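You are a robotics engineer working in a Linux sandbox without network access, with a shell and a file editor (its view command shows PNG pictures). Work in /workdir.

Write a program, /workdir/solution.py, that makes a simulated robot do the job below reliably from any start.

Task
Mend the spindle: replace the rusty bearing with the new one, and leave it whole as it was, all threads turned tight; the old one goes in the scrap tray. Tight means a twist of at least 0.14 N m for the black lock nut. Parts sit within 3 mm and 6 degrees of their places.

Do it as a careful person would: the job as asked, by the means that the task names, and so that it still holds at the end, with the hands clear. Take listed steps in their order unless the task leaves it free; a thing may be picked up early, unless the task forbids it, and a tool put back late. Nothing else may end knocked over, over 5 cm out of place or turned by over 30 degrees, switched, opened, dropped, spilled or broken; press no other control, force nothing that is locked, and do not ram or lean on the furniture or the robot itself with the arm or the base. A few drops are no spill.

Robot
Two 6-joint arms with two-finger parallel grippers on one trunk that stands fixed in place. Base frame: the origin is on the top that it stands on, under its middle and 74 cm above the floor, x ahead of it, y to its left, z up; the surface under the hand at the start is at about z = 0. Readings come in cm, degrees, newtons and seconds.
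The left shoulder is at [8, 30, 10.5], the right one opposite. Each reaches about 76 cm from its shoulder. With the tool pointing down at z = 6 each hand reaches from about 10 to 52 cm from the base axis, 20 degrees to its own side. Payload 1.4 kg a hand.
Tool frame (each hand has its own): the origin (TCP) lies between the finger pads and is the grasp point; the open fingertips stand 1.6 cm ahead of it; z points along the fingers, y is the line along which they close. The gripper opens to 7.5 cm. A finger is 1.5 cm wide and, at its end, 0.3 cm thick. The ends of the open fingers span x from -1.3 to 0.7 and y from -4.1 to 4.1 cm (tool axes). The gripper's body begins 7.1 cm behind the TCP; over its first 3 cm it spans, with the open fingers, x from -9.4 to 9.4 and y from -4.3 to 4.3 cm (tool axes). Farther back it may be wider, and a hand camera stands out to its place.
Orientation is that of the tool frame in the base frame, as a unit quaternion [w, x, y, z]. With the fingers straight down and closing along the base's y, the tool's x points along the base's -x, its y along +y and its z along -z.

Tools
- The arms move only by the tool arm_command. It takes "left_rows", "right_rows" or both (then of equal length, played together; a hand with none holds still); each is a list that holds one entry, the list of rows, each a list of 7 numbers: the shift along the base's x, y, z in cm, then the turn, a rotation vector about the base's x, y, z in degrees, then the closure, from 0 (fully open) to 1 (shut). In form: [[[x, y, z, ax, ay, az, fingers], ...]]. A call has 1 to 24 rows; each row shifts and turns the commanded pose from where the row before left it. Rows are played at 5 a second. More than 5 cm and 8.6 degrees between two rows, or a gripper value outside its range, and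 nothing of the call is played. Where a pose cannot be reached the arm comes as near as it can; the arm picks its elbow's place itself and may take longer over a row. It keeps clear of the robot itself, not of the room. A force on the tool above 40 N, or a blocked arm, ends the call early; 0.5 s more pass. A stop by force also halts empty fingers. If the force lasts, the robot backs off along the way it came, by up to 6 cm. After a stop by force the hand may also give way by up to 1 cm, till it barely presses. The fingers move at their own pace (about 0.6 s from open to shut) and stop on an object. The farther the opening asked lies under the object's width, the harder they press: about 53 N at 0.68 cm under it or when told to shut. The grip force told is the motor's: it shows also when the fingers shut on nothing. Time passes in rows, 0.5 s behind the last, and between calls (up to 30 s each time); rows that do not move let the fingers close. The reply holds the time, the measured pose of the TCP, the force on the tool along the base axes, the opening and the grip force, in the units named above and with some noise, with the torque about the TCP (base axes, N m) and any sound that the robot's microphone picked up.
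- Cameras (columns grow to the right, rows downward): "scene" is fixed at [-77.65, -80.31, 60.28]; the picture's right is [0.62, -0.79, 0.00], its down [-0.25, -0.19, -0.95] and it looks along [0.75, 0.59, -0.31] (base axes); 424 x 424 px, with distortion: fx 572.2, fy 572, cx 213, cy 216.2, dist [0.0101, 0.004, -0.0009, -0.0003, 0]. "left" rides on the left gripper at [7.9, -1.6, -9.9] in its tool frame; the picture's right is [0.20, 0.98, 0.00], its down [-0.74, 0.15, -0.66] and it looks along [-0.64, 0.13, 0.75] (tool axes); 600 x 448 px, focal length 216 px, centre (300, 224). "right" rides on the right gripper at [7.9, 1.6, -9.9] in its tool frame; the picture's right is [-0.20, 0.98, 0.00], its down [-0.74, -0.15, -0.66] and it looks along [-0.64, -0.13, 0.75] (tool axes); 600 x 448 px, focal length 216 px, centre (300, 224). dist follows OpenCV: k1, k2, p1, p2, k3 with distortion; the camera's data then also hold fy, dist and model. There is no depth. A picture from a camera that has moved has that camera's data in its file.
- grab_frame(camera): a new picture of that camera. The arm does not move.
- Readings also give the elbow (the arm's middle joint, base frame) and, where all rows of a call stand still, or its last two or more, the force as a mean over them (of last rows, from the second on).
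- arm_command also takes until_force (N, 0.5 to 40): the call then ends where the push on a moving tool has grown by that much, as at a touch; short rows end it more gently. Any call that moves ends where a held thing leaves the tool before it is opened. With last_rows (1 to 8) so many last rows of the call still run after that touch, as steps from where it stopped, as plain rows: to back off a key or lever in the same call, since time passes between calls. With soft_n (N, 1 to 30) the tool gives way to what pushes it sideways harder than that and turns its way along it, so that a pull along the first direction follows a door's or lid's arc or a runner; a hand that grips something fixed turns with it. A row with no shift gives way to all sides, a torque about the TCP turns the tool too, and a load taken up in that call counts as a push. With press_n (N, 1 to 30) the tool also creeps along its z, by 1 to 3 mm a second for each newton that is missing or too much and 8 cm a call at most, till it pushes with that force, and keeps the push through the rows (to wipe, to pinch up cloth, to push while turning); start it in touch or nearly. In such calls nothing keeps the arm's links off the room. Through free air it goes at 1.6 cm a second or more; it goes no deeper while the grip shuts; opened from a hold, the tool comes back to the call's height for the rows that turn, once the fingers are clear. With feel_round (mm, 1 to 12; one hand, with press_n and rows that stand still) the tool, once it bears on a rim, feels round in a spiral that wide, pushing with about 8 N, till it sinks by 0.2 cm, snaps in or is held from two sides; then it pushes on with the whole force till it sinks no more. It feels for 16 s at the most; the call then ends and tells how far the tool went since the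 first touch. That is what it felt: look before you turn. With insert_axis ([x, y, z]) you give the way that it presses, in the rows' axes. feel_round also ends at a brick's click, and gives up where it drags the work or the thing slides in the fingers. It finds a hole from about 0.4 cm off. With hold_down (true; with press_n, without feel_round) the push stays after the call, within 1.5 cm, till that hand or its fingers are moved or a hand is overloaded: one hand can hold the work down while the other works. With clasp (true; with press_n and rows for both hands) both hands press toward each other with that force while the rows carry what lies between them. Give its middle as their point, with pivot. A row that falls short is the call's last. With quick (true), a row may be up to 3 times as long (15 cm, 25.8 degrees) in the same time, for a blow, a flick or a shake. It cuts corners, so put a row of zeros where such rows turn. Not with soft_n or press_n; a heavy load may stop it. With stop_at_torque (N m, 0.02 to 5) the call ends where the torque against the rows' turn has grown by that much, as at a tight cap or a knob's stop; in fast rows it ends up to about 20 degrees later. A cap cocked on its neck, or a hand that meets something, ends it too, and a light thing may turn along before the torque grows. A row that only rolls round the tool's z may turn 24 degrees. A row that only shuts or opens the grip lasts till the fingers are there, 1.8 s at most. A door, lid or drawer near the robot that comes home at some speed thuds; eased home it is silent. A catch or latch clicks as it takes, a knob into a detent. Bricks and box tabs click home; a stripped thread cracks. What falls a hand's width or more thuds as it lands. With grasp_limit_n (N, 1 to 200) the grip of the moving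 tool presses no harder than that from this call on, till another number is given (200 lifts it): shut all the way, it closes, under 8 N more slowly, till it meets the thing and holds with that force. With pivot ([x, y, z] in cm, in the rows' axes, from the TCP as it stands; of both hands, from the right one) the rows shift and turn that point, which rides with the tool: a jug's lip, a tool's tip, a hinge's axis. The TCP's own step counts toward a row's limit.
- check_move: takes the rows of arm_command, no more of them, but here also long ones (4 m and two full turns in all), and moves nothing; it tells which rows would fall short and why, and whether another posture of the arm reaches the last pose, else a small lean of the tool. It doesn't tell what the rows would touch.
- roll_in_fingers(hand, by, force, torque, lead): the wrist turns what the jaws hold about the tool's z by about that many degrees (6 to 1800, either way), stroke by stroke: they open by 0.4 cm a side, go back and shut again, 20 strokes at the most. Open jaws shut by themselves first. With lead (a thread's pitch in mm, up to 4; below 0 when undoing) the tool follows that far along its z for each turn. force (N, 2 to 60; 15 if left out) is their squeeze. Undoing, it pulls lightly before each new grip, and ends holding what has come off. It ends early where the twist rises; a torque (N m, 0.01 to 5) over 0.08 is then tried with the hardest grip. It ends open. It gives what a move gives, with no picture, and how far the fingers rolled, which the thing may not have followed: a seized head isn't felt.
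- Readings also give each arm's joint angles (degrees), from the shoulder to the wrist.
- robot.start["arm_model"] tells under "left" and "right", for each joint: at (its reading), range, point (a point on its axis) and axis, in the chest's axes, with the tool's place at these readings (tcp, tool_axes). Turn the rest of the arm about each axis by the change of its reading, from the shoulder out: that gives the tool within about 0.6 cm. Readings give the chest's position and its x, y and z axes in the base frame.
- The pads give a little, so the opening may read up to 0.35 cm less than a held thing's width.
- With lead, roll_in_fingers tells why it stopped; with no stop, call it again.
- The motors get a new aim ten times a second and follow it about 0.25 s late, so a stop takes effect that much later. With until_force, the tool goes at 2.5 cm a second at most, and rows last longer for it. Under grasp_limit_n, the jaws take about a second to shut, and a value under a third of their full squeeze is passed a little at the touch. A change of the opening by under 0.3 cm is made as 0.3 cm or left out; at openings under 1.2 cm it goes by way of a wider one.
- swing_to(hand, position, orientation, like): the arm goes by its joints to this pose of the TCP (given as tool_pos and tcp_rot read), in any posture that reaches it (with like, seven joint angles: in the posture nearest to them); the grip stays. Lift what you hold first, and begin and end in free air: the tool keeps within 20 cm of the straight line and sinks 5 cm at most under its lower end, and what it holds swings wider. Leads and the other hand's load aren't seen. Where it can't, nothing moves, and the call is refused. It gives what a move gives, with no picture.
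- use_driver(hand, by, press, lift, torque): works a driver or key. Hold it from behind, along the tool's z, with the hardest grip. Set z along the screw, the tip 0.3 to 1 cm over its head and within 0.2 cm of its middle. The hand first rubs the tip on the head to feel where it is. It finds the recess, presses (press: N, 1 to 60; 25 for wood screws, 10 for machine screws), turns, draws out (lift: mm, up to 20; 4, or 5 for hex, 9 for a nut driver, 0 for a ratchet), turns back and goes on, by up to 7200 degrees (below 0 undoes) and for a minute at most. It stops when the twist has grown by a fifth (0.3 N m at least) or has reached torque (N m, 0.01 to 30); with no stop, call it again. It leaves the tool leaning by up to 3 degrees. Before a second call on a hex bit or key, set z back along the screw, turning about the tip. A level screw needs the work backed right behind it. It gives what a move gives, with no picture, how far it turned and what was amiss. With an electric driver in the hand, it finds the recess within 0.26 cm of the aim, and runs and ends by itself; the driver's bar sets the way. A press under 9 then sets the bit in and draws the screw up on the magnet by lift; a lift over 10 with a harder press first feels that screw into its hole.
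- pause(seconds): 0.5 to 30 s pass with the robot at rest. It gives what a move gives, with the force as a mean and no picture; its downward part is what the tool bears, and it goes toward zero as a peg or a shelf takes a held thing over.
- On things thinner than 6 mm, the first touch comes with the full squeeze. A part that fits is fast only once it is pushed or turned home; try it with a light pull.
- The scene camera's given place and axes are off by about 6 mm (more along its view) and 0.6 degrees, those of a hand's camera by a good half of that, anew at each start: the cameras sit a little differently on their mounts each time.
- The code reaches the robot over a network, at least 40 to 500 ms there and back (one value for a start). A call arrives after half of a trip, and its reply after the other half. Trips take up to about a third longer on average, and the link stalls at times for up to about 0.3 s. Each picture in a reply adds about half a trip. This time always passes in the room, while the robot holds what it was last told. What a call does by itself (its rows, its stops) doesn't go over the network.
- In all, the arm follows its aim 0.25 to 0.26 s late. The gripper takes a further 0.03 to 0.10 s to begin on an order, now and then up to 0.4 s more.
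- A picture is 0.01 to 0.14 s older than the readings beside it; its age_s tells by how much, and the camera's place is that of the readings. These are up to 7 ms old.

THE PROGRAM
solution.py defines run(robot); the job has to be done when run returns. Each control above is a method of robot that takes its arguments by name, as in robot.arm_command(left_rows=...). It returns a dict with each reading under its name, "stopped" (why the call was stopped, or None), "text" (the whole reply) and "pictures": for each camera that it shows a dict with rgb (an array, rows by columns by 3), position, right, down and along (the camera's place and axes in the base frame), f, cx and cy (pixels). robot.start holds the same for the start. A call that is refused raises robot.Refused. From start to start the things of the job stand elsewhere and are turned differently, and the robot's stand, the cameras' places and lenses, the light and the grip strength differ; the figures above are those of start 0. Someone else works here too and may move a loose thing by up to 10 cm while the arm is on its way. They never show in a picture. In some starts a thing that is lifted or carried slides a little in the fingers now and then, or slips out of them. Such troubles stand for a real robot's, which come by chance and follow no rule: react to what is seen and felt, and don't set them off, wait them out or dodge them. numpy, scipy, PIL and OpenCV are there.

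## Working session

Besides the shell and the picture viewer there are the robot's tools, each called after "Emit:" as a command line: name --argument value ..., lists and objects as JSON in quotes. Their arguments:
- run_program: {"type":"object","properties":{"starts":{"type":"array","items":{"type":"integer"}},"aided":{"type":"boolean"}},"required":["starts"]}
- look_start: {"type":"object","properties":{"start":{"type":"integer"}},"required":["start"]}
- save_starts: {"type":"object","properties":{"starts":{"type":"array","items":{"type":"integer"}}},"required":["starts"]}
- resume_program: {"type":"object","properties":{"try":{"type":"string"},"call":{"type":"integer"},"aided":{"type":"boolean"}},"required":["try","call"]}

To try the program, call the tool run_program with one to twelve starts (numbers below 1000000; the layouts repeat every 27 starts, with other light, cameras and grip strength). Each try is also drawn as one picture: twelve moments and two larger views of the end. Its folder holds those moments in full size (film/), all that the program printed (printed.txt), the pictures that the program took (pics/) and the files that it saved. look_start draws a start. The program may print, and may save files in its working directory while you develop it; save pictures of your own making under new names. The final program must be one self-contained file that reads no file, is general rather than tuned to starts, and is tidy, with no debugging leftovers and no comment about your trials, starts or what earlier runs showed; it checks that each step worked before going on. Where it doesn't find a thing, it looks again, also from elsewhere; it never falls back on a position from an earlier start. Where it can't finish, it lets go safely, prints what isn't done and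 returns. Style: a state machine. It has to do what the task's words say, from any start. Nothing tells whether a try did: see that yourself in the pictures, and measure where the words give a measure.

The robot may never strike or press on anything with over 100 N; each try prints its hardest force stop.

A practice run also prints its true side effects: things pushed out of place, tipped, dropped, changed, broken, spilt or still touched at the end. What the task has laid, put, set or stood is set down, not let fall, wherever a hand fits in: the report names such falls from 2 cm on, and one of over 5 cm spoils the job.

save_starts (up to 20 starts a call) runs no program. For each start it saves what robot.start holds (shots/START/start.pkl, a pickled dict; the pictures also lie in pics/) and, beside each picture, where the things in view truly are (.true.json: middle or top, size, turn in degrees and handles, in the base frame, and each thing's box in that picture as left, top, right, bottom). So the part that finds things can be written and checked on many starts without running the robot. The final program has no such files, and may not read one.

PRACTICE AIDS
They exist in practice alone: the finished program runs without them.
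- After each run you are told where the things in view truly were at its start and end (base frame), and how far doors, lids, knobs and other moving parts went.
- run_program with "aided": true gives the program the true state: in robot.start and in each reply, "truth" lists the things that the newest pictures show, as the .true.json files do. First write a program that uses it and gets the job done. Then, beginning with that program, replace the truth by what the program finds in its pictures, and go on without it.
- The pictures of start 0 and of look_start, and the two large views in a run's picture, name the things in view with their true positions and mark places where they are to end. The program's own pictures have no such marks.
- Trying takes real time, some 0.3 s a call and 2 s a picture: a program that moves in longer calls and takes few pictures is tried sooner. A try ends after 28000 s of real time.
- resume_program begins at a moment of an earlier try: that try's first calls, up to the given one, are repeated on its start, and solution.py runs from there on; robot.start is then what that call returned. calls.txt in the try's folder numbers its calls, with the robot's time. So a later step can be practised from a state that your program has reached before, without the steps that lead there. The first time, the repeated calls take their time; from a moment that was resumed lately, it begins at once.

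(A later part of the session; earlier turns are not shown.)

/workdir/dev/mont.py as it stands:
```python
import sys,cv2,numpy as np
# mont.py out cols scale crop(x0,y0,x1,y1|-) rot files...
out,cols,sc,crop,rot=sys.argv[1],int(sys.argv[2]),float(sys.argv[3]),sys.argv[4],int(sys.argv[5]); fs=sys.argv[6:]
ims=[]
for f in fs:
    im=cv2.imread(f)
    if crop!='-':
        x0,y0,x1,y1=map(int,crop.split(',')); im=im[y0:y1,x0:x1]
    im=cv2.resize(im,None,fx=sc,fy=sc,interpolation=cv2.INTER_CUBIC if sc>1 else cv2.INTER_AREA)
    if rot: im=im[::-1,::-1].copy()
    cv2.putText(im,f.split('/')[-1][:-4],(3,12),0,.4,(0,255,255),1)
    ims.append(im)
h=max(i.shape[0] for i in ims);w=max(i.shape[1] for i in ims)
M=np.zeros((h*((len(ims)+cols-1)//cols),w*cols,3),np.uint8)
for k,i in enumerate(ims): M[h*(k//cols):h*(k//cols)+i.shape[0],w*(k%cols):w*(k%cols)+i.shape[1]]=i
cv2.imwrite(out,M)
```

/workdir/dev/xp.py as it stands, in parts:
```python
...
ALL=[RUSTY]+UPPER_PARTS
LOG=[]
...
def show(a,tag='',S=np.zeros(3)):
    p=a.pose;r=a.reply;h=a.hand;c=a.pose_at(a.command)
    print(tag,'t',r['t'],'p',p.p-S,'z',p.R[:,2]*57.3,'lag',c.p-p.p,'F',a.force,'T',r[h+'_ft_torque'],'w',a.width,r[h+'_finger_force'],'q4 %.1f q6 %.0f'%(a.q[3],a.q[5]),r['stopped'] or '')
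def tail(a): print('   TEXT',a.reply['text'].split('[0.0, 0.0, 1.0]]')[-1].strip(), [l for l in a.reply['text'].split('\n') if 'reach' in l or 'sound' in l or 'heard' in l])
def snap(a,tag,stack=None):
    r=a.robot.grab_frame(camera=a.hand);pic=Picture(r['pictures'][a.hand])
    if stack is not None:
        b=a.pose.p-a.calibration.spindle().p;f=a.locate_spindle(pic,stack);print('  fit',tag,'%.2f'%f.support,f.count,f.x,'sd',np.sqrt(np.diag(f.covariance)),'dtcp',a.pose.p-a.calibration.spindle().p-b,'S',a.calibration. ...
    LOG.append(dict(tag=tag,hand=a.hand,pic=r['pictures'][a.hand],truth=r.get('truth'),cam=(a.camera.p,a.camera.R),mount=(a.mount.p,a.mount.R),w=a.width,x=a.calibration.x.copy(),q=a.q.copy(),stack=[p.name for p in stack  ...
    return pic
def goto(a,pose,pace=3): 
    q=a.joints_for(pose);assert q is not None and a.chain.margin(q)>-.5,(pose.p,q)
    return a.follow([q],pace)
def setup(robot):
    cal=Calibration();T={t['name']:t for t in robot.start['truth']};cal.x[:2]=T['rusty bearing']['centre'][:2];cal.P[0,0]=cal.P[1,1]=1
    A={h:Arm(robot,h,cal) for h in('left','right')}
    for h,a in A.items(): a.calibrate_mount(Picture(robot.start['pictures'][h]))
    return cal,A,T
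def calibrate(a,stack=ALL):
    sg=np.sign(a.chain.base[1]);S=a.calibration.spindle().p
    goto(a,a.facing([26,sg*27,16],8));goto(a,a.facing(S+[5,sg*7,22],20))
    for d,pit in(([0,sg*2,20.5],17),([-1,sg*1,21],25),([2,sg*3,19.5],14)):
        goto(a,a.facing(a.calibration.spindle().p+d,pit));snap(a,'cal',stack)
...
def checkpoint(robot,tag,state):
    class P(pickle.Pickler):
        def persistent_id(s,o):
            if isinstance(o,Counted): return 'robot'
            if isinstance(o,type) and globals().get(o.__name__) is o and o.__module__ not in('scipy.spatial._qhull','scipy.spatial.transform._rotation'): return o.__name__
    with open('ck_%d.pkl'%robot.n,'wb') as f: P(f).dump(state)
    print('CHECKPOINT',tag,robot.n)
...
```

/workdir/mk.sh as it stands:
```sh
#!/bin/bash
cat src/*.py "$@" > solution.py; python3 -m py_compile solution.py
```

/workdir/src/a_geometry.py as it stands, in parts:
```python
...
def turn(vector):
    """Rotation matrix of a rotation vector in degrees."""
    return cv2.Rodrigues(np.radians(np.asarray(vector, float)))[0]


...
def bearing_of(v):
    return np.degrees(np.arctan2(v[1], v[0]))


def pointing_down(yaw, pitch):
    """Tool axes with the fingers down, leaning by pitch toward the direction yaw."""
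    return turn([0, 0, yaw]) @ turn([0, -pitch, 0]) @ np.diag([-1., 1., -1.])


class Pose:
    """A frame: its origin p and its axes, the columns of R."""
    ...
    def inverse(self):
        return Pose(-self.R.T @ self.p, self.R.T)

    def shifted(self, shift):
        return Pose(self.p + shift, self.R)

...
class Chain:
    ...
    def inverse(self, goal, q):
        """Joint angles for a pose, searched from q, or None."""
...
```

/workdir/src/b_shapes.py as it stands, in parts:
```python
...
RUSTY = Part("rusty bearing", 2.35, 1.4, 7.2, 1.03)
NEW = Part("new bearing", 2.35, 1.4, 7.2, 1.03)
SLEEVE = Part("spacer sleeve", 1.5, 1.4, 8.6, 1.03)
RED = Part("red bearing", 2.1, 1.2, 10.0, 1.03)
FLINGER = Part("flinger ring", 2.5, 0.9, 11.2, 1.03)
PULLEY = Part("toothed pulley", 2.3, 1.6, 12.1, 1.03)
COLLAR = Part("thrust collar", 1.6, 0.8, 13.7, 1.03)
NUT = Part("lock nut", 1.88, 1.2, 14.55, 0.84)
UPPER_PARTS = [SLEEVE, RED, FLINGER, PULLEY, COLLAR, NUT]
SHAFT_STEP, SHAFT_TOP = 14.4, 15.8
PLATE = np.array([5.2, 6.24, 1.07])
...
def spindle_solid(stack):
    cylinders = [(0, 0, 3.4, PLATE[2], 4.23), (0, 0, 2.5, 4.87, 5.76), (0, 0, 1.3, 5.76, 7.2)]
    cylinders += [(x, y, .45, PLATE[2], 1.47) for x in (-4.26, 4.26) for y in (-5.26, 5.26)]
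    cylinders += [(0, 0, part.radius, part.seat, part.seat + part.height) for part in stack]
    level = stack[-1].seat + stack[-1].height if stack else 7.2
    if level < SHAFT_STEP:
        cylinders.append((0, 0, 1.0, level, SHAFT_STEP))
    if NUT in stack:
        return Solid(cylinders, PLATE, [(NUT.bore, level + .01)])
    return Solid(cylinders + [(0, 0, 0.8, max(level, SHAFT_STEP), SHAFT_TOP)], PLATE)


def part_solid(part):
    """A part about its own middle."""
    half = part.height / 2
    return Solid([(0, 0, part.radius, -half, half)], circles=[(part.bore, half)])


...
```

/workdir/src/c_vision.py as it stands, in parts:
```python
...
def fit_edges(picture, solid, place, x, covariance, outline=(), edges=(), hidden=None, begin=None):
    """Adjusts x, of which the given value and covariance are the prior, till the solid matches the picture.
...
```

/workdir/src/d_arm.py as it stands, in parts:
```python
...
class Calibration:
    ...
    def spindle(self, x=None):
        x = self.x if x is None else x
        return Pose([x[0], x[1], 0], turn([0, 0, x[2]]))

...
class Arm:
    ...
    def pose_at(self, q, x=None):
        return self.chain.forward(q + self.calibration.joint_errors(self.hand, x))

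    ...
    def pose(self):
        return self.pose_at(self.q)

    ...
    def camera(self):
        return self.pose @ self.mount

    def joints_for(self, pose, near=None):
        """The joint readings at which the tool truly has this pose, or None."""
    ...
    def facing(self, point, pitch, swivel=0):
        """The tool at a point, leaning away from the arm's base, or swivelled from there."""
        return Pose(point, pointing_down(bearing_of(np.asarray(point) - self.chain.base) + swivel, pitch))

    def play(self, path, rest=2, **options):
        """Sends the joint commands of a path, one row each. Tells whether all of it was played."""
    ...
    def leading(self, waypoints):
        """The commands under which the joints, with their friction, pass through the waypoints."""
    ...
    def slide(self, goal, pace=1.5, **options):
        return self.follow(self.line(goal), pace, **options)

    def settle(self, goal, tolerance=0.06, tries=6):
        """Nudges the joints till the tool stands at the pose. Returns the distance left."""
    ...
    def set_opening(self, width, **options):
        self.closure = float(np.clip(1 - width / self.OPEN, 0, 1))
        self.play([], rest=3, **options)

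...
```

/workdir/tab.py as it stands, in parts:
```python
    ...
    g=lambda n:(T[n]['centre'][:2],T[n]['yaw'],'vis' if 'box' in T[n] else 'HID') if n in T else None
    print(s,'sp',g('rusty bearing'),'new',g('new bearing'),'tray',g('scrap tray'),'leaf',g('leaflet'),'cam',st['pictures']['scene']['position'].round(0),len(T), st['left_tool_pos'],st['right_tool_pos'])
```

```bash
cd /workdir; grep -A1 -E "^turned|^pulled" runs/011_start0/printed.txt | grep -E "TRUTH|pulled" | cut -c1-50 | tr '\n' ';' ; python3 dev/mont.py /tmp/m.png 3 2 190,100,410,330 1 $(ls runs/011_start5/pics/*_left.png | tail -6)
```

```text
   TRUTH [14.0, -5.0, 15.3] 130.0 0;   TRUTH [14.0, -5.0, 15.4] -14.0 0;   TRUTH [14.0, -5.0, 15.4] -156.0 0;   TRUTH [14.0, -5.0, 15.5] 65.0 0;   TRUTH [14.0, -5.0, 15.6] -75.0 0;   TRUTH [14.0, -5.0, 15.7] 144.0 0;   TRUTH [14.0, -5.0, 15.8] 4.0 0;   TRUTH [14.0, -5.0, 15.9] -135.0 0;pulled 0.02 t 100.0 p [-0.03 -0.13 16.64] lag [0. ;   TRUTH [14.0, -5.0, 15.9] -135.0 0;   TRUTH [14.0, -5.0, 16.0] 84.0 0;pulled 0.02 t 113.1 p [-0.06 -0.18 16.85] lag [0.0;   TRUTH [14.0, -5.0, 16.0] 84.0 0;   TRUTH [14.0, -5.0, 16.1] -56.0 0;pulled 0.25 t 126.1 p [-0.08 -0.2  17.09] lag [0.0;   TRUTH [14.0, -5.0, 16.3] -55.0 0;   TRUTH [14.0, -5.0, 16.1] 166.0 1;pulled 0.12 t 139.2 p [ 0.03 -0.23 17.05] lag [-0.;   TRUTH [14.0, -5.0, 16.2] 166.0 1;   TRUTH [14.0, -5.0, 16.1] 25.0 0;pulled 0.20 t 153.4 p [ 0.01 -0.25 17.14] lag [-0.;   TRUTH [14.0, -5.0, 16.3] 25.0 0;   TRUTH [14.0, -5.0, 16.1] -113.0 1;pulled 0.12 t 167.7 p [-0.09 -0.23 17.13] lag [0.0;   TRUTH [14.0, -5.0, 16.2] -113.0 1;   TRUTH [14.0, -5.0, 16.1] 107.0 1;pulled 0.17 t 180.8 p [ 0.01 -0.2  17.33] lag [0.0;   TRUTH [14.0, -5.0, 16.2] 107.0 1;   TRUTH [14.0, -5.0, 16.1] -33.0 1;pulled 0.15 t 195.2 p [-0.03 -0.13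 17.33] lag [0.1;   TRUTH [14.0, -5.0, 16.2] -33.0 1;   TRUTH [14.0, -5.0, 16.1] -171.0 1;pulled 0.24 t 209.4 p [ 0.01 -0.1  17.55] lag [0.0;   TRUTH [14.0, -4.9, 16.3] -171.0 1;   TRUTH [14.0, -5.0, 16.1] 48.0 1;pulled 0.23 t 223.8 p [ 0.   -0.11 17.58] lag [0.0;   TRUTH [14.0, -4.9, 16.3] 48.0 1;   TRUTH [14.0, -5.0, 16.1] -90.0 1;pulled 0.22 t 238.1 p [ 0.09 -0.15 17.71] lag [0.1;   TRUTH [14.0, -5.0, 16.3] -90.0 1;
```

View /tmp/m.png

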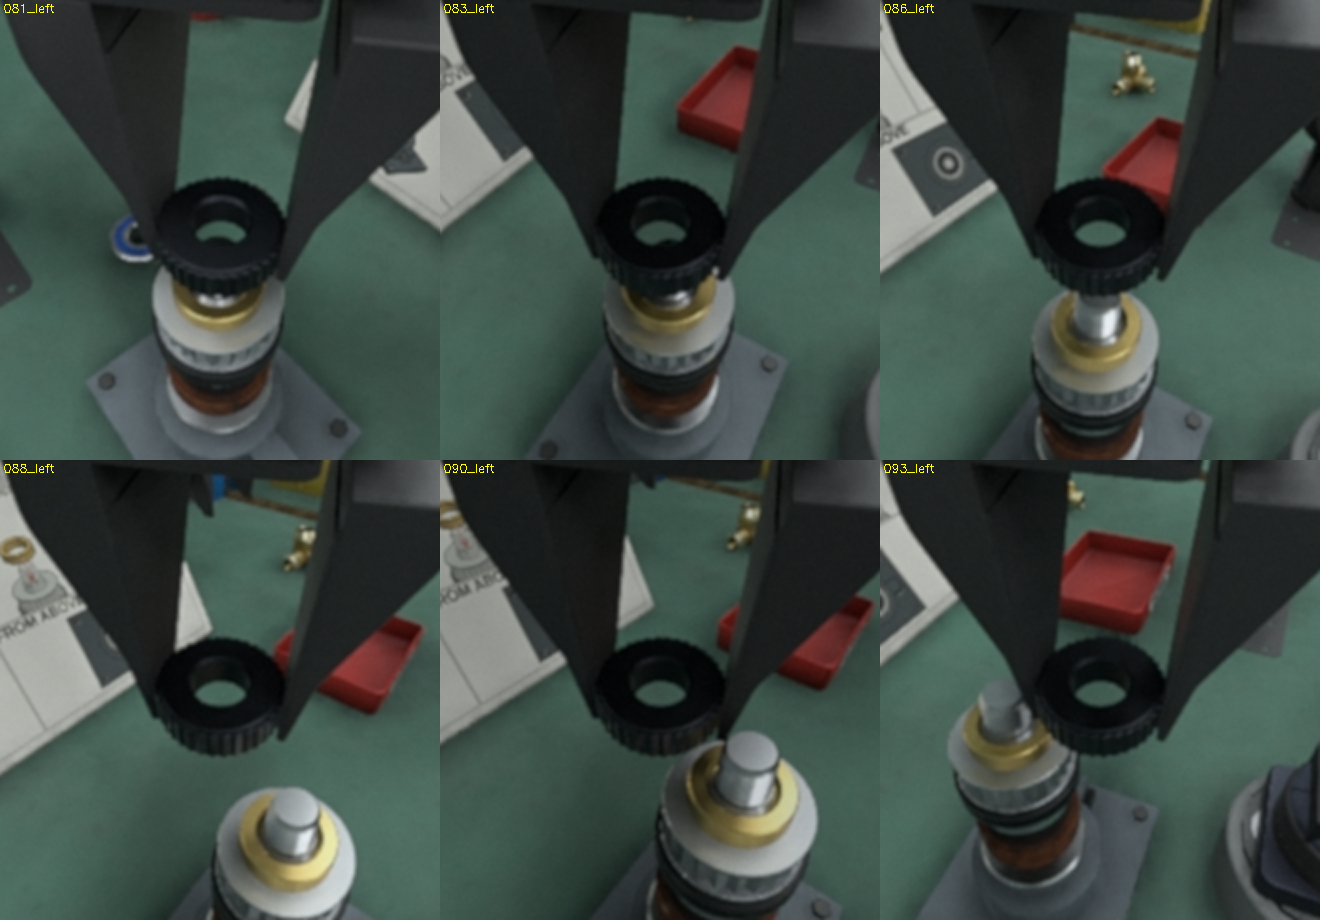

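```bash
cd /workdir; python3 - <<'EOF'
import re
s=open('dev/xp.py').read()
s=s.replace("LOG=[]\n","LOG=[]\nimport builtins\n_OUT=open('log.txt','w')\ndef print(*a,**k): builtins.print(*a,file=_OUT,flush=True,**k)\n",1)
open('dev/xp.py','w').write(s)
s=open('src/b_shapes.py').read()
s=s.replace("SHAFT_STEP, SHAFT_TOP = 14.4, 15.8","SHAFT_STEP, SHAFT_TOP = 14.4, 16.0").replace('"lock nut", 1.88, 1.2, 14.55, 0.84','"lock nut", 1.88, 1.2, 14.6, 0.88')
open('src/b_shapes.py','w').write(s)
EOF
cat > dev/e7.py <<'EOF'
FREE=NUT._replace(seat=15.5)
TN={'lock nut':'nut','thrust collar':'collar','toothed pulley':'pulley','flinger ring':'flinger','red bearing':'red bearing','spacer sleeve':'sleeve','rusty bearing':'rusty','new bearing':'new bearing'}
def sweep(a,S,z0,f0,f1,dz=0,step=13,first=None,**opt):
    way=[];q=a.q
    n=int(abs(f1-f0)/step)+1
    for s in np.linspace(0,1,n+1)[1:]:
        q=a.joints_for(a.facing(S+[0,0,z0+s*dz],0,f0+s*(f1-f0)),q);way.append(q)
    way=a.leading(way)
    if first is not None:
        a.closure=1-first/7.5;way=[a.command]+way
    if step>7: opt['quick']=True
    return a.play(way,rest=1,**opt)
def brief(a,tag,S):
    c=a.pose_at(a.command);p=a.pose
    print(tag,'t',a.reply['t'],'p',p.p-S,'lag',c.p-p.p,'q6 %.1f l6 %.2f'%(a.q[5],a.command[5]-a.q[5]),'F',a.force,'Tz',a.reply[a.hand+'_ft_torque'][2],'w',a.width,a.reply[a.hand+'_finger_force'],(a.reply['stopped'] or '')[:80],[l for l in a.reply['text'].split('\n') if 'sound' in l or 'heard' in l or 'reach' in l] or '')
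def grip_pose(a,xy,bottom,pitch=25,swivel=0):
    R=a.facing([xy[0],xy[1],0],pitch,swivel).R
    return Pose(np.r_[xy[:2]-(R@[.1,0,1.45])[:2],bottom-(R@[.54,0,1.61])[2]],R)
def tsnap(a,tag,part,stack=None):
    pic=snap(a,tag+':'+part.name,stack)
    for t in LOG[-1]['truth'] or []:
        if TN[part.name] in t['name']: print('   TRUTH',tag,t['name'],t['centre'],t['yaw'],t['tilt'])
    return pic
def swivel_of(a,S): return (bearing_of(-a.pose.R[:,0])-bearing_of(S-a.chain.base)+180)%360-180
W=110
def unscrew(a):
    cal=a.calibration;S=cal.spindle().p
    a.slide(a.facing(S+[0,0,18.5],6));a.slide(a.facing(S+[0,0,15.8],0));snap(a,'at',ALL);S=cal.spindle().p;z=15.8
    sweep(a,S,z,0,-W,step=22);snap(a,'sw',ALL);S=cal.spindle().p
    for k in range(11):
        zz=z+min(k*.07,.6)
        a.settle(a.facing(S+[0,0,zz],0,-W),.2,2)
        sweep(a,S,zz,-W,W,.09,first=3.3);brief(a,'turned',S)
        if k>=9: tsnap(a,'undone',NUT)
        sweep(a,S,zz+.09,W,-W if k<10 else 0,step=22,first=5.2)
    a.slide(a.facing(S+[0,0,19.5],12))
def screw(a):
    cal=a.calibration;S=cal.spindle().p;st=[NEW]+UPPER_PARTS[:-1]+[FREE]
    a.set_opening(5.6);a.slide(a.facing(S+[0,0,19],10));a.slide(a.facing(S+[0,0,16.6],0));tsnap(a,'at',NUT,st);S=cal.spindle().p;z=16.6
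    sweep(a,S,z,0,W,step=22);snap(a,'sw',st);S=cal.spindle().p
    for k in range(14):
        zz=z-min(k*.08,.8)
        a.settle(a.facing(S+[0,0,zz],0,W),.2,2)
        ok=sweep(a,S,zz,W,-W,-.09-(.3 if k<2 else 0),first=3.3,stop_at_torque=.15);brief(a,'turned',S);tsnap(a,'screw%d'%k,NUT)
        f=swivel_of(a,S)
        if not ok: break
        sweep(a,S,zz-.09,f,W,step=22,first=5.2)
    sweep(a,S,15.8,f,30,step=22,first=5.2);a.settle(a.facing(S+[0,0,15.8],0,30),.1,3);a.set_opening(0);f=30
    for k in range(12):
        sweep(a,S,15.8,f,f-3,step=7);f-=3;brief(a,'tight',S)
        if abs(a.command[5]-a.q[5])>3.5: break
    tsnap(a,'tight',NUT);a.command=a.q.copy();a.set_opening(6);a.slide(a.facing(S+[0,0,19.5],12));snap(a,'done',[NEW]+UPPER_PARTS)
def rest(a): 
    sg=np.sign(a.chain.base[1]);goto(a,a.facing([24,sg*29,19],15))
def take_off(a,part,stack):
    cal=a.calibration;S=cal.spindle().p;gap={'thrust collar':.15,'toothed pulley':.3,'spacer sleeve':.3}.get(part.name,.1)
    a.closure=1-min(7.5,2*part.radius+1.6)/7.5
    goto(a,grip_pose(a,S,16.9));snap(a,'over:'+part.name,stack);S=cal.spindle().p
    g=grip_pose(a,S,part.seat+gap);a.slide(g,until_force=12);brief(a,'down',S);snap(a,'down:'+part.name,stack);S=cal.spindle().p
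    g=grip_pose(a,S,part.seat+gap);print('settle',a.settle(g,.08,3));a.set_opening(2*part.radius-.55);brief(a,'grip',S);tsnap(a,'grip',part)
    ok=a.slide(a.pose.shifted([0,0,16.7-part.seat]),until_force=12);brief(a,'up',S);tsnap(a,'up',part,stack[:-1])
    for k in range(3):
        if ok: break
        ok=a.slide(grip_pose(a,S,16.7+gap),until_force=12+5*k);brief(a,'up',S);tsnap(a,'up',part)
    assert ok
    return gap
def put_down(a,part,xy,floor,gap):
    goto(a,grip_pose(a,xy,16));a.slide(grip_pose(a,xy,floor+3),3);tsnap(a,'carry',part)
    a.slide(grip_pose(a,xy,floor+gap-.4),1,until_force=5);brief(a,'set',np.r_[xy,floor-grip_pose(a,xy,0).p[2]*-1])
    a.command=a.q.copy();a.set_opening(min(7.5,2*part.radius+1.4));tsnap(a,'let',part)
    a.slide(grip_pose(a,xy,floor+4.5),2);tsnap(a,'left',part)
    a.slide(grip_pose(a,xy,15),3)
def locate_part(a,pic,part,xy,sd):
    cam=a.camera.inverse()
    f=fit_edges(pic,part_solid(part),lambda x:cam@Pose([x[0],x[1],x[2]+part.height/2]),np.r_[xy,0],np.diag([sd,sd,.25])**2,(12,8,6,4,3,2),(1.5,1.2,1,1),a.covered)
    print('  part',part.name,f.x,'moved',f.x[:2]-xy,'%.2f'%f.support,f.count,np.sqrt(np.diag(f.covariance)))
    return f.x
def pick(a,part,xy):
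    a.closure=1-min(7.5,2*part.radius+1.8)/7.5
    goto(a,grip_pose(a,xy,15));a.slide(grip_pose(a,xy,9),3);x=locate_part(a,tsnap(a,'high',part),part,xy,1)
    a.slide(grip_pose(a,x,3.5),3);x=locate_part(a,tsnap(a,'low',part),part,x[:2],.4)
    a.slide(grip_pose(a,x,x[2]+.6),1.5);a.settle(grip_pose(a,x,x[2]+.6),.1,2)
    a.slide(grip_pose(a,x,x[2]-.2),.5);brief(a,'touch',grip_pose(a,x,0).p)
    a.set_opening(2*part.radius-.55);brief(a,'grip',grip_pose(a,x,0).p);tsnap(a,'picked',part)
    a.slide(grip_pose(a,x,5),2);tsnap(a,'lifted',part);a.slide(grip_pose(a,x,16),3)
def held(a,pic,part):
    g=grip_pose(a,a.pose.p,0);nom=g.inverse()@Pose(np.r_[a.pose.p[:2],part.height/2])
    nom=Pose(nom.p,pointing_down(0,25).T);inv=a.mount.inverse()
    f=fit_edges(pic,part_solid(part),lambda x:inv@nom@Pose(x[:3],turn([x[3],x[4],0])),np.zeros(5),np.diag([.2,.08,.2,1.5,1])**2,(),(3,2,1.5,1,1),a.covered)
    print('  held',f.x,'%.2f'%f.support,f.count,np.sqrt(np.diag(f.covariance)))
    return nom@Pose(f.x[:3])
def put_on(a,part,stack):
    cal=a.calibration;S=cal.spindle().p
    goto(a,grip_pose(a,S,17.2));pic=tsnap(a,'hover',part,stack);S=cal.spindle().p;h=held(a,pic,part)
    R=grip_pose(a,S,0).R;at=lambda z:Pose(S+[0,0,z+part.height/2]-R@h.p,R)
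    print('settle',a.settle(at(16.35),.06,4));pic=tsnap(a,'close',part,stack);held(a,pic,part);S=cal.spindle().p;print('settle',a.settle(at(16.3),.06,3))
    for k in range(4):
        ok=a.slide(at(part.seat-.3),.6,until_force=6+3*k);brief(a,'insert',at(part.seat).p);tsnap(a,'insert',part)
        if a.pose.p[2]-at(part.seat).p[2]<.25: break
        a.slide(at(a.pose.p[2]-at(0).p[2]+.3),.5);a.settle(at(a.pose.p[2]-at(0).p[2]),.05,3)
    a.command=a.q.copy();a.set_opening(min(7.5,2*part.radius+1.4));tsnap(a,'let',part,stack+[part])
    a.slide(grip_pose(a,S,16.9),2.5);snap(a,'on:'+part.name,stack+[part])
def experiment(robot):
    cal,A,T=setup(robot);L,R=A['left'],A['right'];near=R if cal.x[1]<0 else L
    for a in A.values(): rest(a)
    calibrate(L if near is R else R);rest(L if near is R else R)
    calibrate(near);unscrew(near)
    if near is R: rest(R)
    off=cal.x[:2]-T['rusty bearing']['centre'][:2];new=np.array(T['new bearing']['centre'][:2])+off
    spots=[np.array([6+r*np.cos(b),30+r*np.sin(b)]) for r in (23,30) for b in np.radians(np.arange(-40,50,430/r))]
    spots=[s for s in spots if np.linalg.norm(s-new)>8 and np.linalg.norm(s-cal.x[:2])>15]
    stack=ALL[:-1]+[FREE];places={}
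    checkpoint(robot,'unscrewed',(cal,A,spots,new))
    while len(stack)>1:
        part=stack[-1];gap=take_off(L,part,stack);stack.pop();places[part]=spots.pop(0);put_down(L,part,places[part],0,gap)
    rest(L);gap=take_off(R,RUSTY,stack);stack.pop();put_down(R,RUSTY,np.array(T['scrap tray']['centre'][:2])+off+[1,0],.4,gap);rest(R)
    places[NEW]=new;checkpoint(robot,'stripped',(cal,A,places))
    for part in [NEW]+UPPER_PARTS[:-1]+[FREE]:
        pick(L,part,places[part]);put_on(L,part,stack);stack.append(part)
    if near is R: rest(L);goto(R,R.facing(cal.spindle().p+[0,-2,20.5],17))
    checkpoint(robot,'built',(cal,A))
    screw(near);rest(near)
EOF
sed -i 's/    if NUT in stack:/    if level > 15:/' src/b_shapes.py
./mk.sh dev/xp.py dev/e7.py
```

```text
(no output)
```

Emit:
run_program --starts '[0,7,12,18]' --aided true

```text
start 0: the program ran to its end; ended at 955 s after 561 calls; force stops 1, the hardest at 40 N; side effects: none; picture: runs/012_start0/film.png
truly, at the start (base frame, cm): new bearing middle [24.2, 21.0, 0.7], turned 67.0 degrees; steel spacer sleeve middle [14.0, -5.0, 9.3], turned -90.0 degrees; red bearing middle [14.0, -5.0, 10.6], turned -90.0 degrees; black flinger ring middle [14.0, -5.0, 11.7], turned -90.0 degrees; toothed pulley middle [14.0, -5.0, 12.9], turned -90.0 degrees; brass thrust collar middle [14.0, -5.0, 14.1], turned -90.0 degrees; black lock nut middle [14.0, -5.0, 15.2], turned -90.0 degrees; rusty bearing middle [14.0, -5.0, 7.9], turned -90.0 degrees; scrap top [21.0, -35.0, 0.4], turned -90.0 degrees; oil can middle [47.0, 40.0, 9.3], turned -90.0 degrees; scrap tray middle [21.0, -35.0, 1.5], turned -90.0 degrees; leaflet middle [44.6, -13.8, 13.3], turned -106.0 degrees; yellow-marked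 valve body middle [34.5, -53.0, 2.5], turned -90.0 degrees
truly, at the end (base frame, cm): new bearing middle [24.2, 21.0, 0.7], turned 67.0 degrees; steel spacer sleeve middle [14.0, -5.0, 7.9], turned -91.0 degrees; red bearing middle [35.5, 15.7, 0.6], turned -38.0 degrees; black flinger ring middle [14.0, -5.0, 9.1], turned -91.0 degrees; toothed pulley middle [14.0, -5.0, 10.3], turned -91.0 degrees; brass thrust collar middle [14.0, -5.0, 11.5], turned -91.0 degrees; black lock nut middle [14.0, -5.0, 15.2], turned 163.0 degrees; rusty bearing middle [22.0, -34.6, 1.1], turned -179.0 degrees; scrap top [21.0, -35.0, 0.4], turned -90.0 degrees; scrap tray middle [21.0, -35.0, 1.5], turned -90.0 degrees; leaflet middle [44.6, -13.8, 13.3], turned -106.0 degrees; oil can middle [47.0, 40.0, 9.3], turned -90.0 degrees; yellow-marked valve body middle [34.5, -53.0, 2.5], turned -90.0 degrees

start 7: the program crashed; ended at 0 s after 1 calls; force stops 0; side effects: none; picture: runs/012_start7/film.png
truly, at the start (base frame, cm): new bearing middle [17.6, 7.9, 0.7], turned -54.0 degrees; steel spacer sleeve middle [14.0, -10.0, 9.3], turned -90.0 degrees; red bearing middle [14.0, -10.0, 10.6], turned -90.0 degrees; black flinger ring middle [14.0, -10.0, 11.7], turned -90.0 degrees; toothed pulley middle [14.0, -10.0, 12.9], turned -90.0 degrees; brass thrust collar middle [14.0, -10.0, 14.1], turned -90.0 degrees; black lock nut middle [14.0, -10.0, 15.2], turned -90.0 degrees; rusty bearing middle [14.0, -10.0, 7.9], turned -90.0 degrees; oil can middle [47.0, 35.0, 9.3], turned -90.0 degrees; scrap tray middle [21.0, -40.0, 1.5], turned -90.0 degrees; leaflet middle [47.7, -4.0, 13.3], turned -79.0 degrees; yellow-marked valve body middle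 [34.5, -58.0, 2.5], turned -90.0 degrees
truly, at the end (base frame, cm): new bearing middle [17.6, 7.9, 0.7], turned -54.0 degrees; steel spacer sleeve middle [14.0, -10.0, 9.3], turned -90.0 degrees; red bearing middle [14.0, -10.0, 10.6], turned -90.0 degrees; black flinger ring middle [14.0, -10.0, 11.7], turned -90.0 degrees; toothed pulley middle [14.0, -10.0, 12.9], turned -90.0 degrees; brass thrust collar middle [14.0, -10.0, 14.1], turned -90.0 degrees; black lock nut middle [14.0, -10.0, 15.2], turned -90.0 degrees; rusty bearing middle [14.0, -10.0, 7.9], turned -90.0 degrees; oil can middle [47.0, 35.0, 9.3], turned -90.0 degrees; scrap tray middle [21.0, -40.0, 1.5], turned -90.0 degrees; leaflet middle [47.7, -4.0, 13.3], turned -79.0 degrees; yellow-marked valve body middle [34.5, -58.0, 2.5], turned -90.0 degrees
Traceback (most recent call last):
  File "solution.py", line 634, in run
    try: experiment(Counted(robot))
         ~~~~~~~~~~^^^^^^^^^^^^^^^^
  File "solution.py", line 740, in experiment
    for a in A.values(): rest(a)
                         ~~~~^^^
  File "solution.py", line 689, in rest
    sg=np.sign(a.chain.base[1]);goto(a,a.facing([24,sg*29,19],15))
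                                ~~~~^^^^^^^^^^^^^^^^^^^^^^^^^^^^^^
  File "solution.py", line 593, in goto
    return a.follow([q],pace)
           ~~~~~~~~^^^^^^^^^^
  File "solution.py", line 516, in follow
    return self.play(self.joint_path(self.leading(waypoints), pace), **options)
           ~~~~~~~~~^^^^^^^^^^^^^^^^^^^^^^^^^^^^^^^^^^^^^^^^^^^^^^^^^^^^^^^^^^^
  File "solution.py", line 472, in play
    self.take_readings(self.robot.arm_command(**{self.hand + "_rows": [rows[first:first + 24]]}, **options))
                       ~~~~~~~~~~~~~~~~~~~~~~^^^^^^^^^^^^^^^^^^^^^^^^^^^^^^^^^^^^^^^^^^^^^^^^^^^^^^^^^^^^^^
  File "solution.py", line 616, in call
    s.n+=1;return getattr(s._r,k)(**g)
                  ~~~~~~~~~~~~~~~^^^^^
Refused: -0.0013333333333334085 is not a number from 0 to 1

start 12: the program crashed; ended at 357 s after 203 calls; force stops 0; side effects: none; picture: runs/012_start12/film.png
truly, at the start (base frame, cm): new bearing middle [13.7, 23.9, 0.7], turned -85.0 degrees; steel spacer sleeve middle [14.0, 5.0, 9.3], turned -90.0 degrees; red bearing middle [14.0, 5.0, 10.6], turned -90.0 degrees; black flinger ring middle [14.0, 5.0, 11.7], turned -90.0 degrees; toothed pulley middle [14.0, 5.0, 12.9], turned -90.0 degrees; brass thrust collar middle [14.0, 5.0, 14.1], turned -90.0 degrees; black lock nut middle [14.0, 5.0, 15.2], turned -90.0 degrees; rusty bearing middle [14.0, 5.0, 7.9], turned -90.0 degrees; scrap top [21.0, -25.0, 0.4], turned -90.0 degrees; yellow-marked valve body middle [34.5, -43.0, 2.5], turned -90.0 degrees; leaflet middle [44.9, 17.0, 13.3], turned -92.0 degrees; scrap tray middle [21.0, -25.0, 1.5], turned -90.0 degrees; oil can middle [47.0, 50.0, 9.3], turned -90.0 degrees
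truly, at the end (base frame, cm): new bearing middle [13.7, 23.9, 0.7], turned -85.0 degrees; steel spacer sleeve middle [33.2, 17.3, 0.7], turned -43.0 degrees; red bearing middle [28.9, 11.1, 0.6], turned -57.0 degrees; black flinger ring middle [25.0, 43.0, 0.5], turned 21.0 degrees; toothed pulley middle [28.3, 36.5, 0.8], turned 2.0 degrees; brass thrust collar middle [29.0, 29.2, 0.4], turned -15.0 degrees; black lock nut middle [27.4, 21.9, 0.6], turned -138.0 degrees; rusty bearing middle [14.0, 5.0, 7.9], turned -92.0 degrees; scrap top [21.0, -25.0, 0.4], turned -90.0 degrees; scrap tray middle [21.0, -25.0, 1.5], turned -90.0 degrees; yellow-marked valve body middle [34.5, -43.0, 2.5], turned -90.0 degrees; leaflet middle [44.9, 17.0, 13.3], turned -92.0 degrees; oil can middle [47.0, 50.0, 9.3], turned -90.0 degrees
Traceback (most recent call last):
  File "solution.py", line 634, in run
    try: experiment(Counted(robot))
         ~~~~~~~~~~^^^^^^^^^^^^^^^^
  File "solution.py", line 754, in experiment
    pick(L,part,places[part]);put_on(L,part,stack);stack.append(part)
    ~~~~^^^^^^^^^^^^^^^^^^^^^
  File "solution.py", line 717, in pick
    a.slide(grip_pose(a,x,x[2]+.6),1.5);a.settle(grip_pose(a,x,x[2]+.6),.1,2)
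                                        ~~~~~~~~^^^^^^^^^^^^^^^^^^^^^^^^^^^^^
  File "solution.py", line 531, in settle
    self.play([self.within_limits(np.where(np.abs(error) > .06, target + lead, self.command))], rest=1)
    ~~~~~~~~~^^^^^^^^^^^^^^^^^^^^^^^^^^^^^^^^^^^^^^^^^^^^^^^^^^^^^^^^^^^^^^^^^^^^^^^^^^^^^^^^^^^^^^^^^^
  File "solution.py", line 472, in play
    self.take_readings(self.robot.arm_command(**{self.hand + "_rows": [rows[first:first + 24]]}, **options))
                       ~~~~~~~~~~~~~~~~~~~~~~^^^^^^^^^^^^^^^^^^^^^^^^^^^^^^^^^^^^^^^^^^^^^^^^^^^^^^^^^^^^^^
  File "solution.py", line 616, in call
    s.n+=1;return getattr(s._r,k)(**g)
                  ~~~~~~~~~~~~~~~^^^^^
Refused: row 1 steps farther than a row can; nothing moved

start 18: the program crashed; ended at 460 s after 211 calls; force stops 0; side effects: none; picture: runs/012_start18/film.png
truly, at the start (base frame, cm): new bearing middle [16.1, 15.1, 0.7], turned -17.0 degrees; steel spacer sleeve middle [14.0, -5.0, 9.3], turned -90.0 degrees; red bearing middle [14.0, -5.0, 10.6], turned -90.0 degrees; black flinger ring middle [14.0, -5.0, 11.7], turned -90.0 degrees; toothed pulley middle [14.0, -5.0, 12.9], turned -90.0 degrees; brass thrust collar middle [14.0, -5.0, 14.1], turned -90.0 degrees; black lock nut middle [14.0, -5.0, 15.2], turned -90.0 degrees; rusty bearing middle [14.0, -5.0, 7.9], turned -90.0 degrees; scrap top [21.0, -35.0, 0.4], turned -90.0 degrees; oil can middle [47.0, 40.0, 9.3], turned -90.0 degrees; scrap tray middle [21.0, -35.0, 1.5], turned -90.0 degrees; leaflet middle [46.2, -9.5, 13.3], turned -82.0 degrees; yellow-marked valve body middle [34.5, -53.0, 2.5], turned -90.0 degrees
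truly, at the end (base frame, cm): new bearing middle [16.1, 15.1, 0.7], turned -17.0 degrees; steel spacer sleeve middle [32.1, 17.2, 0.7], turned -40.0 degrees; red bearing middle [28.2, 11.0, 0.6], turned -54.0 degrees; black flinger ring middle [23.6, 42.5, 0.5], turned 21.0 degrees; toothed pulley middle [26.8, 35.9, 0.8], turned 2.0 degrees; brass thrust collar middle [27.8, 28.9, 0.4], turned -16.0 degrees; black lock nut middle [26.0, 21.8, 0.6], turned -128.0 degrees; rusty bearing middle [21.7, -35.3, 1.1], turned 179.0 degrees; scrap top [21.0, -35.0, 0.4], turned -90.0 degrees; scrap tray middle [21.0, -35.0, 1.5], turned -90.0 degrees; leaflet middle [46.2, -9.5, 13.3], turned -82.0 degrees; yellow-marked valve body middle [34.5, -53.0, 2.5], turned -90.0 degrees; oil can middle [47.0, 40.0, 9.3], turned -90.0 degrees
Traceback (most recent call last):
  File "solution.py", line 634, in run
    try: experiment(Counted(robot))
         ~~~~~~~~~~^^^^^^^^^^^^^^^^
  File "solution.py", line 754, in experiment
    pick(L,part,places[part]);put_on(L,part,stack);stack.append(part)
    ~~~~^^^^^^^^^^^^^^^^^^^^^
  File "solution.py", line 717, in pick
    a.slide(grip_pose(a,x,x[2]+.6),1.5);a.settle(grip_pose(a,x,x[2]+.6),.1,2)
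                                        ~~~~~~~~^^^^^^^^^^^^^^^^^^^^^^^^^^^^^
  File "solution.py", line 531, in settle
    self.play([self.within_limits(np.where(np.abs(error) > .06, target + lead, self.command))], rest=1)
    ~~~~~~~~~^^^^^^^^^^^^^^^^^^^^^^^^^^^^^^^^^^^^^^^^^^^^^^^^^^^^^^^^^^^^^^^^^^^^^^^^^^^^^^^^^^^^^^^^^^
  File "solution.py", line 472, in play
    self.take_readings(self.robot.arm_command(**{self.hand + "_rows": [rows[first:first + 24]]}, **options))
                       ~~~~~~~~~~~~~~~~~~~~~~^^^^^^^^^^^^^^^^^^^^^^^^^^^^^^^^^^^^^^^^^^^^^^^^^^^^^^^^^^^^^^
  File "solution.py", line 616, in call
    s.n+=1;return getattr(s._r,k)(**g)
                  ~~~~~~~~~~~~~~~^^^^^
Refused: row 1 steps farther than a row can; nothing moved
```

```bash
cd /workdir; grep -v "  fit" runs/012_start0/log.txt | awk '/CHECKPOINT unscrewed/{f=1} f' | sed 's/q6.*F \[/F [/; s/  */ /g' | cut -c1-150 | awk '/CHECKPOINT stripped/{g=1} !g' | grep -vE "TRUTH (carry|left)" | head -70
```

```text
CHECKPOINT unscrewed 60
down t 153.5 p [-0.07 0.5 16.99] lag [-0.12 -0.03 0.38] F [ 1.7 -4.8 2.4] Tz -0.03 w 5.4 0.0 
settle 0.04706216923375873
grip t 158.4 p [-0.16 0.53 17.53] lag [-0.02 0.04 0.54] F [ 0.9 -0.5 0.1] Tz -0.08 w 3.67 31.1 
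 TRUTH grip black lock nut [14.0, -5.0, 16.1] 165.0 0
up t 160.2 p [-0.18 0.73 18.65] lag [ 0. -0.2 0.02] F [-1.3 3.7 -3.7] Tz -0.02 w 3.67 31.2 
 TRUTH up black lock nut [14.0, -4.8, 17.2] 165.0 1
set t 170.7 p [-0.71 -0.03 0.06] lag [0. 0. 0.] F [ 0.2 -1. -0.8] Tz -0.02 w 3.67 31.2 stopped in row 7 (left hand): the force on the tool changed by 
 TRUTH let black lock nut [28.6, 28.9, 0.6] -121.0 0
down t 184.9 p [-0.32 0.62 15.4 ] lag [ 0.3 -0.1 0.22] F [ 1.5 -4.2 1.3] Tz 0.04 w 4.78 0.0 
settle 0.18266263851848608
grip t 190.5 p [-0.18 0.65 15.55] lag [ 0.32 -0.08 0.04] F [ 0.3 -1.7 0.8] Tz -0.05 w 3.02 25.8 
 TRUTH grip brass thrust collar [14.0, -5.0, 14.1] -90.0 0
up t 193.2 p [-0.21 0.89 18.42] lag [ 0.22 -0.17 0.09] F [-1.1 4.2 -3.3] Tz -0.01 w 3.02 25.4 
 TRUTH up brass thrust collar [13.9, -4.8, 16.9] -90.0 0
set t 204.5 p [-0.8 -0.04 0.09] lag [0. 0. 0.] F [-1.8 -0.4 -1.5] Tz 0.03 w 3.01 25.4 stopped in row 7 (left hand): the force on the tool changed by a
 TRUTH let brass thrust collar [27.8, 36.6, 0.4] 2.0 0
down t 219.9 p [-0.24 0.43 13.9 ] lag [0.41 0.14 0.27] F [ 0.6 -4.2 1.6] Tz -0.03 w 6.22 0.0 
settle 0.11788536901491921
grip t 225.8 p [-0.25 0.54 14.1 ] lag [ 0.19 -0.01 -0.03] F [-0.3 1.9 0.2] Tz -0.02 w 4.4 25.8 
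 TRUTH grip toothed pulley [14.0, -5.0, 12.9] -90.0 0
up t 229.2 p [-0.21 0.64 18.53] lag [ 0.14 -0.04 0.14] F [-1. 4.3 -3.8] Tz 0.0 w 4.4 25.6 
 TRUTH up toothed pulley [14.0, -4.9, 17.3] -90.0 1
set t 241.9 p [-0.57 -0.36 0.17] lag [0. 0. 0.] F [ 0.1 -0.7 -0.8] Tz 0.01 w 4.4 25.8 stopped in row 5 (left hand): the force on the tool changed by a
 TRUTH let toothed pulley [24.7, 43.1, 0.8] 21.0 0
down t 259.5 p [-0.27 0.52 12.71] lag [ 0.15 -0.03 0.34] F [ 0.9 -3.5 3.2] Tz -0.09 w 6.6 0.0 
settle 0.2766564342786917
grip t 265.1 p [-0.19 0.77 12.89] lag [ 0.09 0.23 -0.52] F [ 0.2 -0.1 2.2] Tz 0.01 w 4.76 20.2 
 TRUTH grip black flinger ring [14.0, -5.0, 11.7] -91.0 0
up t 269.1 p [-0.2 0.79 18.21] lag [0.13 0.04 0.16] F [-0.2 4.8 -3.5] Tz -0.03 w 4.76 20.9 
 TRUTH up black flinger ring [14.0, -4.9, 16.9] -91.0 1
set t 278.1 p [-0.64 0.34 -0.1 ] lag [0. 0. 0.] F [-1.2 -0.1 -0.9] Tz 0.02 w 4.76 20.7 stopped in row 7 (left hand): the force on the tool changed by 
 TRUTH let black flinger ring [28.7, 10.7, 0.5] -54.0 0
down t 292.6 p [-0.26 0.55 11.6 ] lag [-0.09 -0.13 -0.38] F [ 1. -1.2 1. ] Tz 0.0 w 5.76 0.1 
settle 0.11756018492256297
grip t 298.1 p [-0.2 0.49 11.87] lag [-0.17 -0.04 -0.03] F [ 0.7 -1.5 2.6] Tz -0.02 w 4.02 26.1 
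 TRUTH grip red bearing [14.0, -5.0, 10.6] -90.0 0
up t 302.4 p [-0.2 0.76 18.39] lag [-0.19 -0.28 0.12] F [ 0.9 4.1 -3.8] Tz -0.04 w 4.02 26.5 
 TRUTH up red bearing [13.9, -4.7, 17.1] -90.0 1
set t 312.0 p [-0.76 0.39 -0.11] lag [0. 0. 0.] F [ 0.6 -0.1 0.7] Tz -0.02 w 4.02 25.7 stopped in row 7 (left hand): the force on the tool changed by 
 TRUTH let red bearing [32.6, 17.4, 0.6] -39.0 0
down t 327.7 p [-0.27 0.49 10.35] lag [-0.04 -0.04 -0.33] F [ 1.1 -1.2 0.6] Tz -0.03 w 4.63 0.3 
settle 0.16084252475024619
grip t 333.3 p [-0.11 0.37 10.7 ] lag [ 0.06 -0.22 0.74] F [ 0.6 -1.8 0.1] Tz 0.0 w 2.83 26.0 
 TRUTH grip steel spacer sleeve [14.0, -5.0, 9.3] -90.0 0
up t 337.8 p [-0.07 0.53 18.59] lag [-0.05 -0.13 0.15] F [-0.6 3.7 -3.4] Tz 0.0 w 2.83 25.8 
 TRUTH up steel spacer sleeve [14.0, -4.9, 17.2] -90.0 0
set t 347.9 p [-0.76 0.17 0. ] lag [0. 0. 0.] F [-0.6 -0.5 0.4] Tz 0.03 w 2.83 26.3 stopped in row 5 (left hand): the force on the tool changed by as 
 TRUTH let steel spacer sleeve [34.9, 24.3, 0.7] -24.0 0
down t 366.1 p [-0.16 -0.3 9.36] lag [-0.18 -0.06 -0.74] F [ 0.1 -1. 6.1] Tz 0.01 w 6.3 0.1 
settle 0.2592550318643548
grip t 371.6 p [-0.23 -0.41 9.19] lag [-0.53 -0.91 -1.45] F [ 0.2 -3.6 6.6] Tz 0.08 w 4.54 31.3 
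 TRUTH grip rusty bearing [14.0, -5.0, 7.9] -90.0 0
up t 377.7 p [-0.33 -0.59 18.41] lag [-0.07 0.26 0.39] F [ 0. -3. -4.] Tz 0.03 w 4.54 30.7 
 TRUTH up rusty bearing [13.8, -5.2, 17.0] -91.0 1
set t 385.5 p [-0.51 0.35 8.42] lag [0. 0. 0.] F [ 1.8 -1.6 1.5] Tz -0.02 w 4.54 30.7 ["right hand out of reach, approached as far as the arm can: row
 TRUTH let rusty bearing [22.0, -34.6, 1.1] -179.0 0
```

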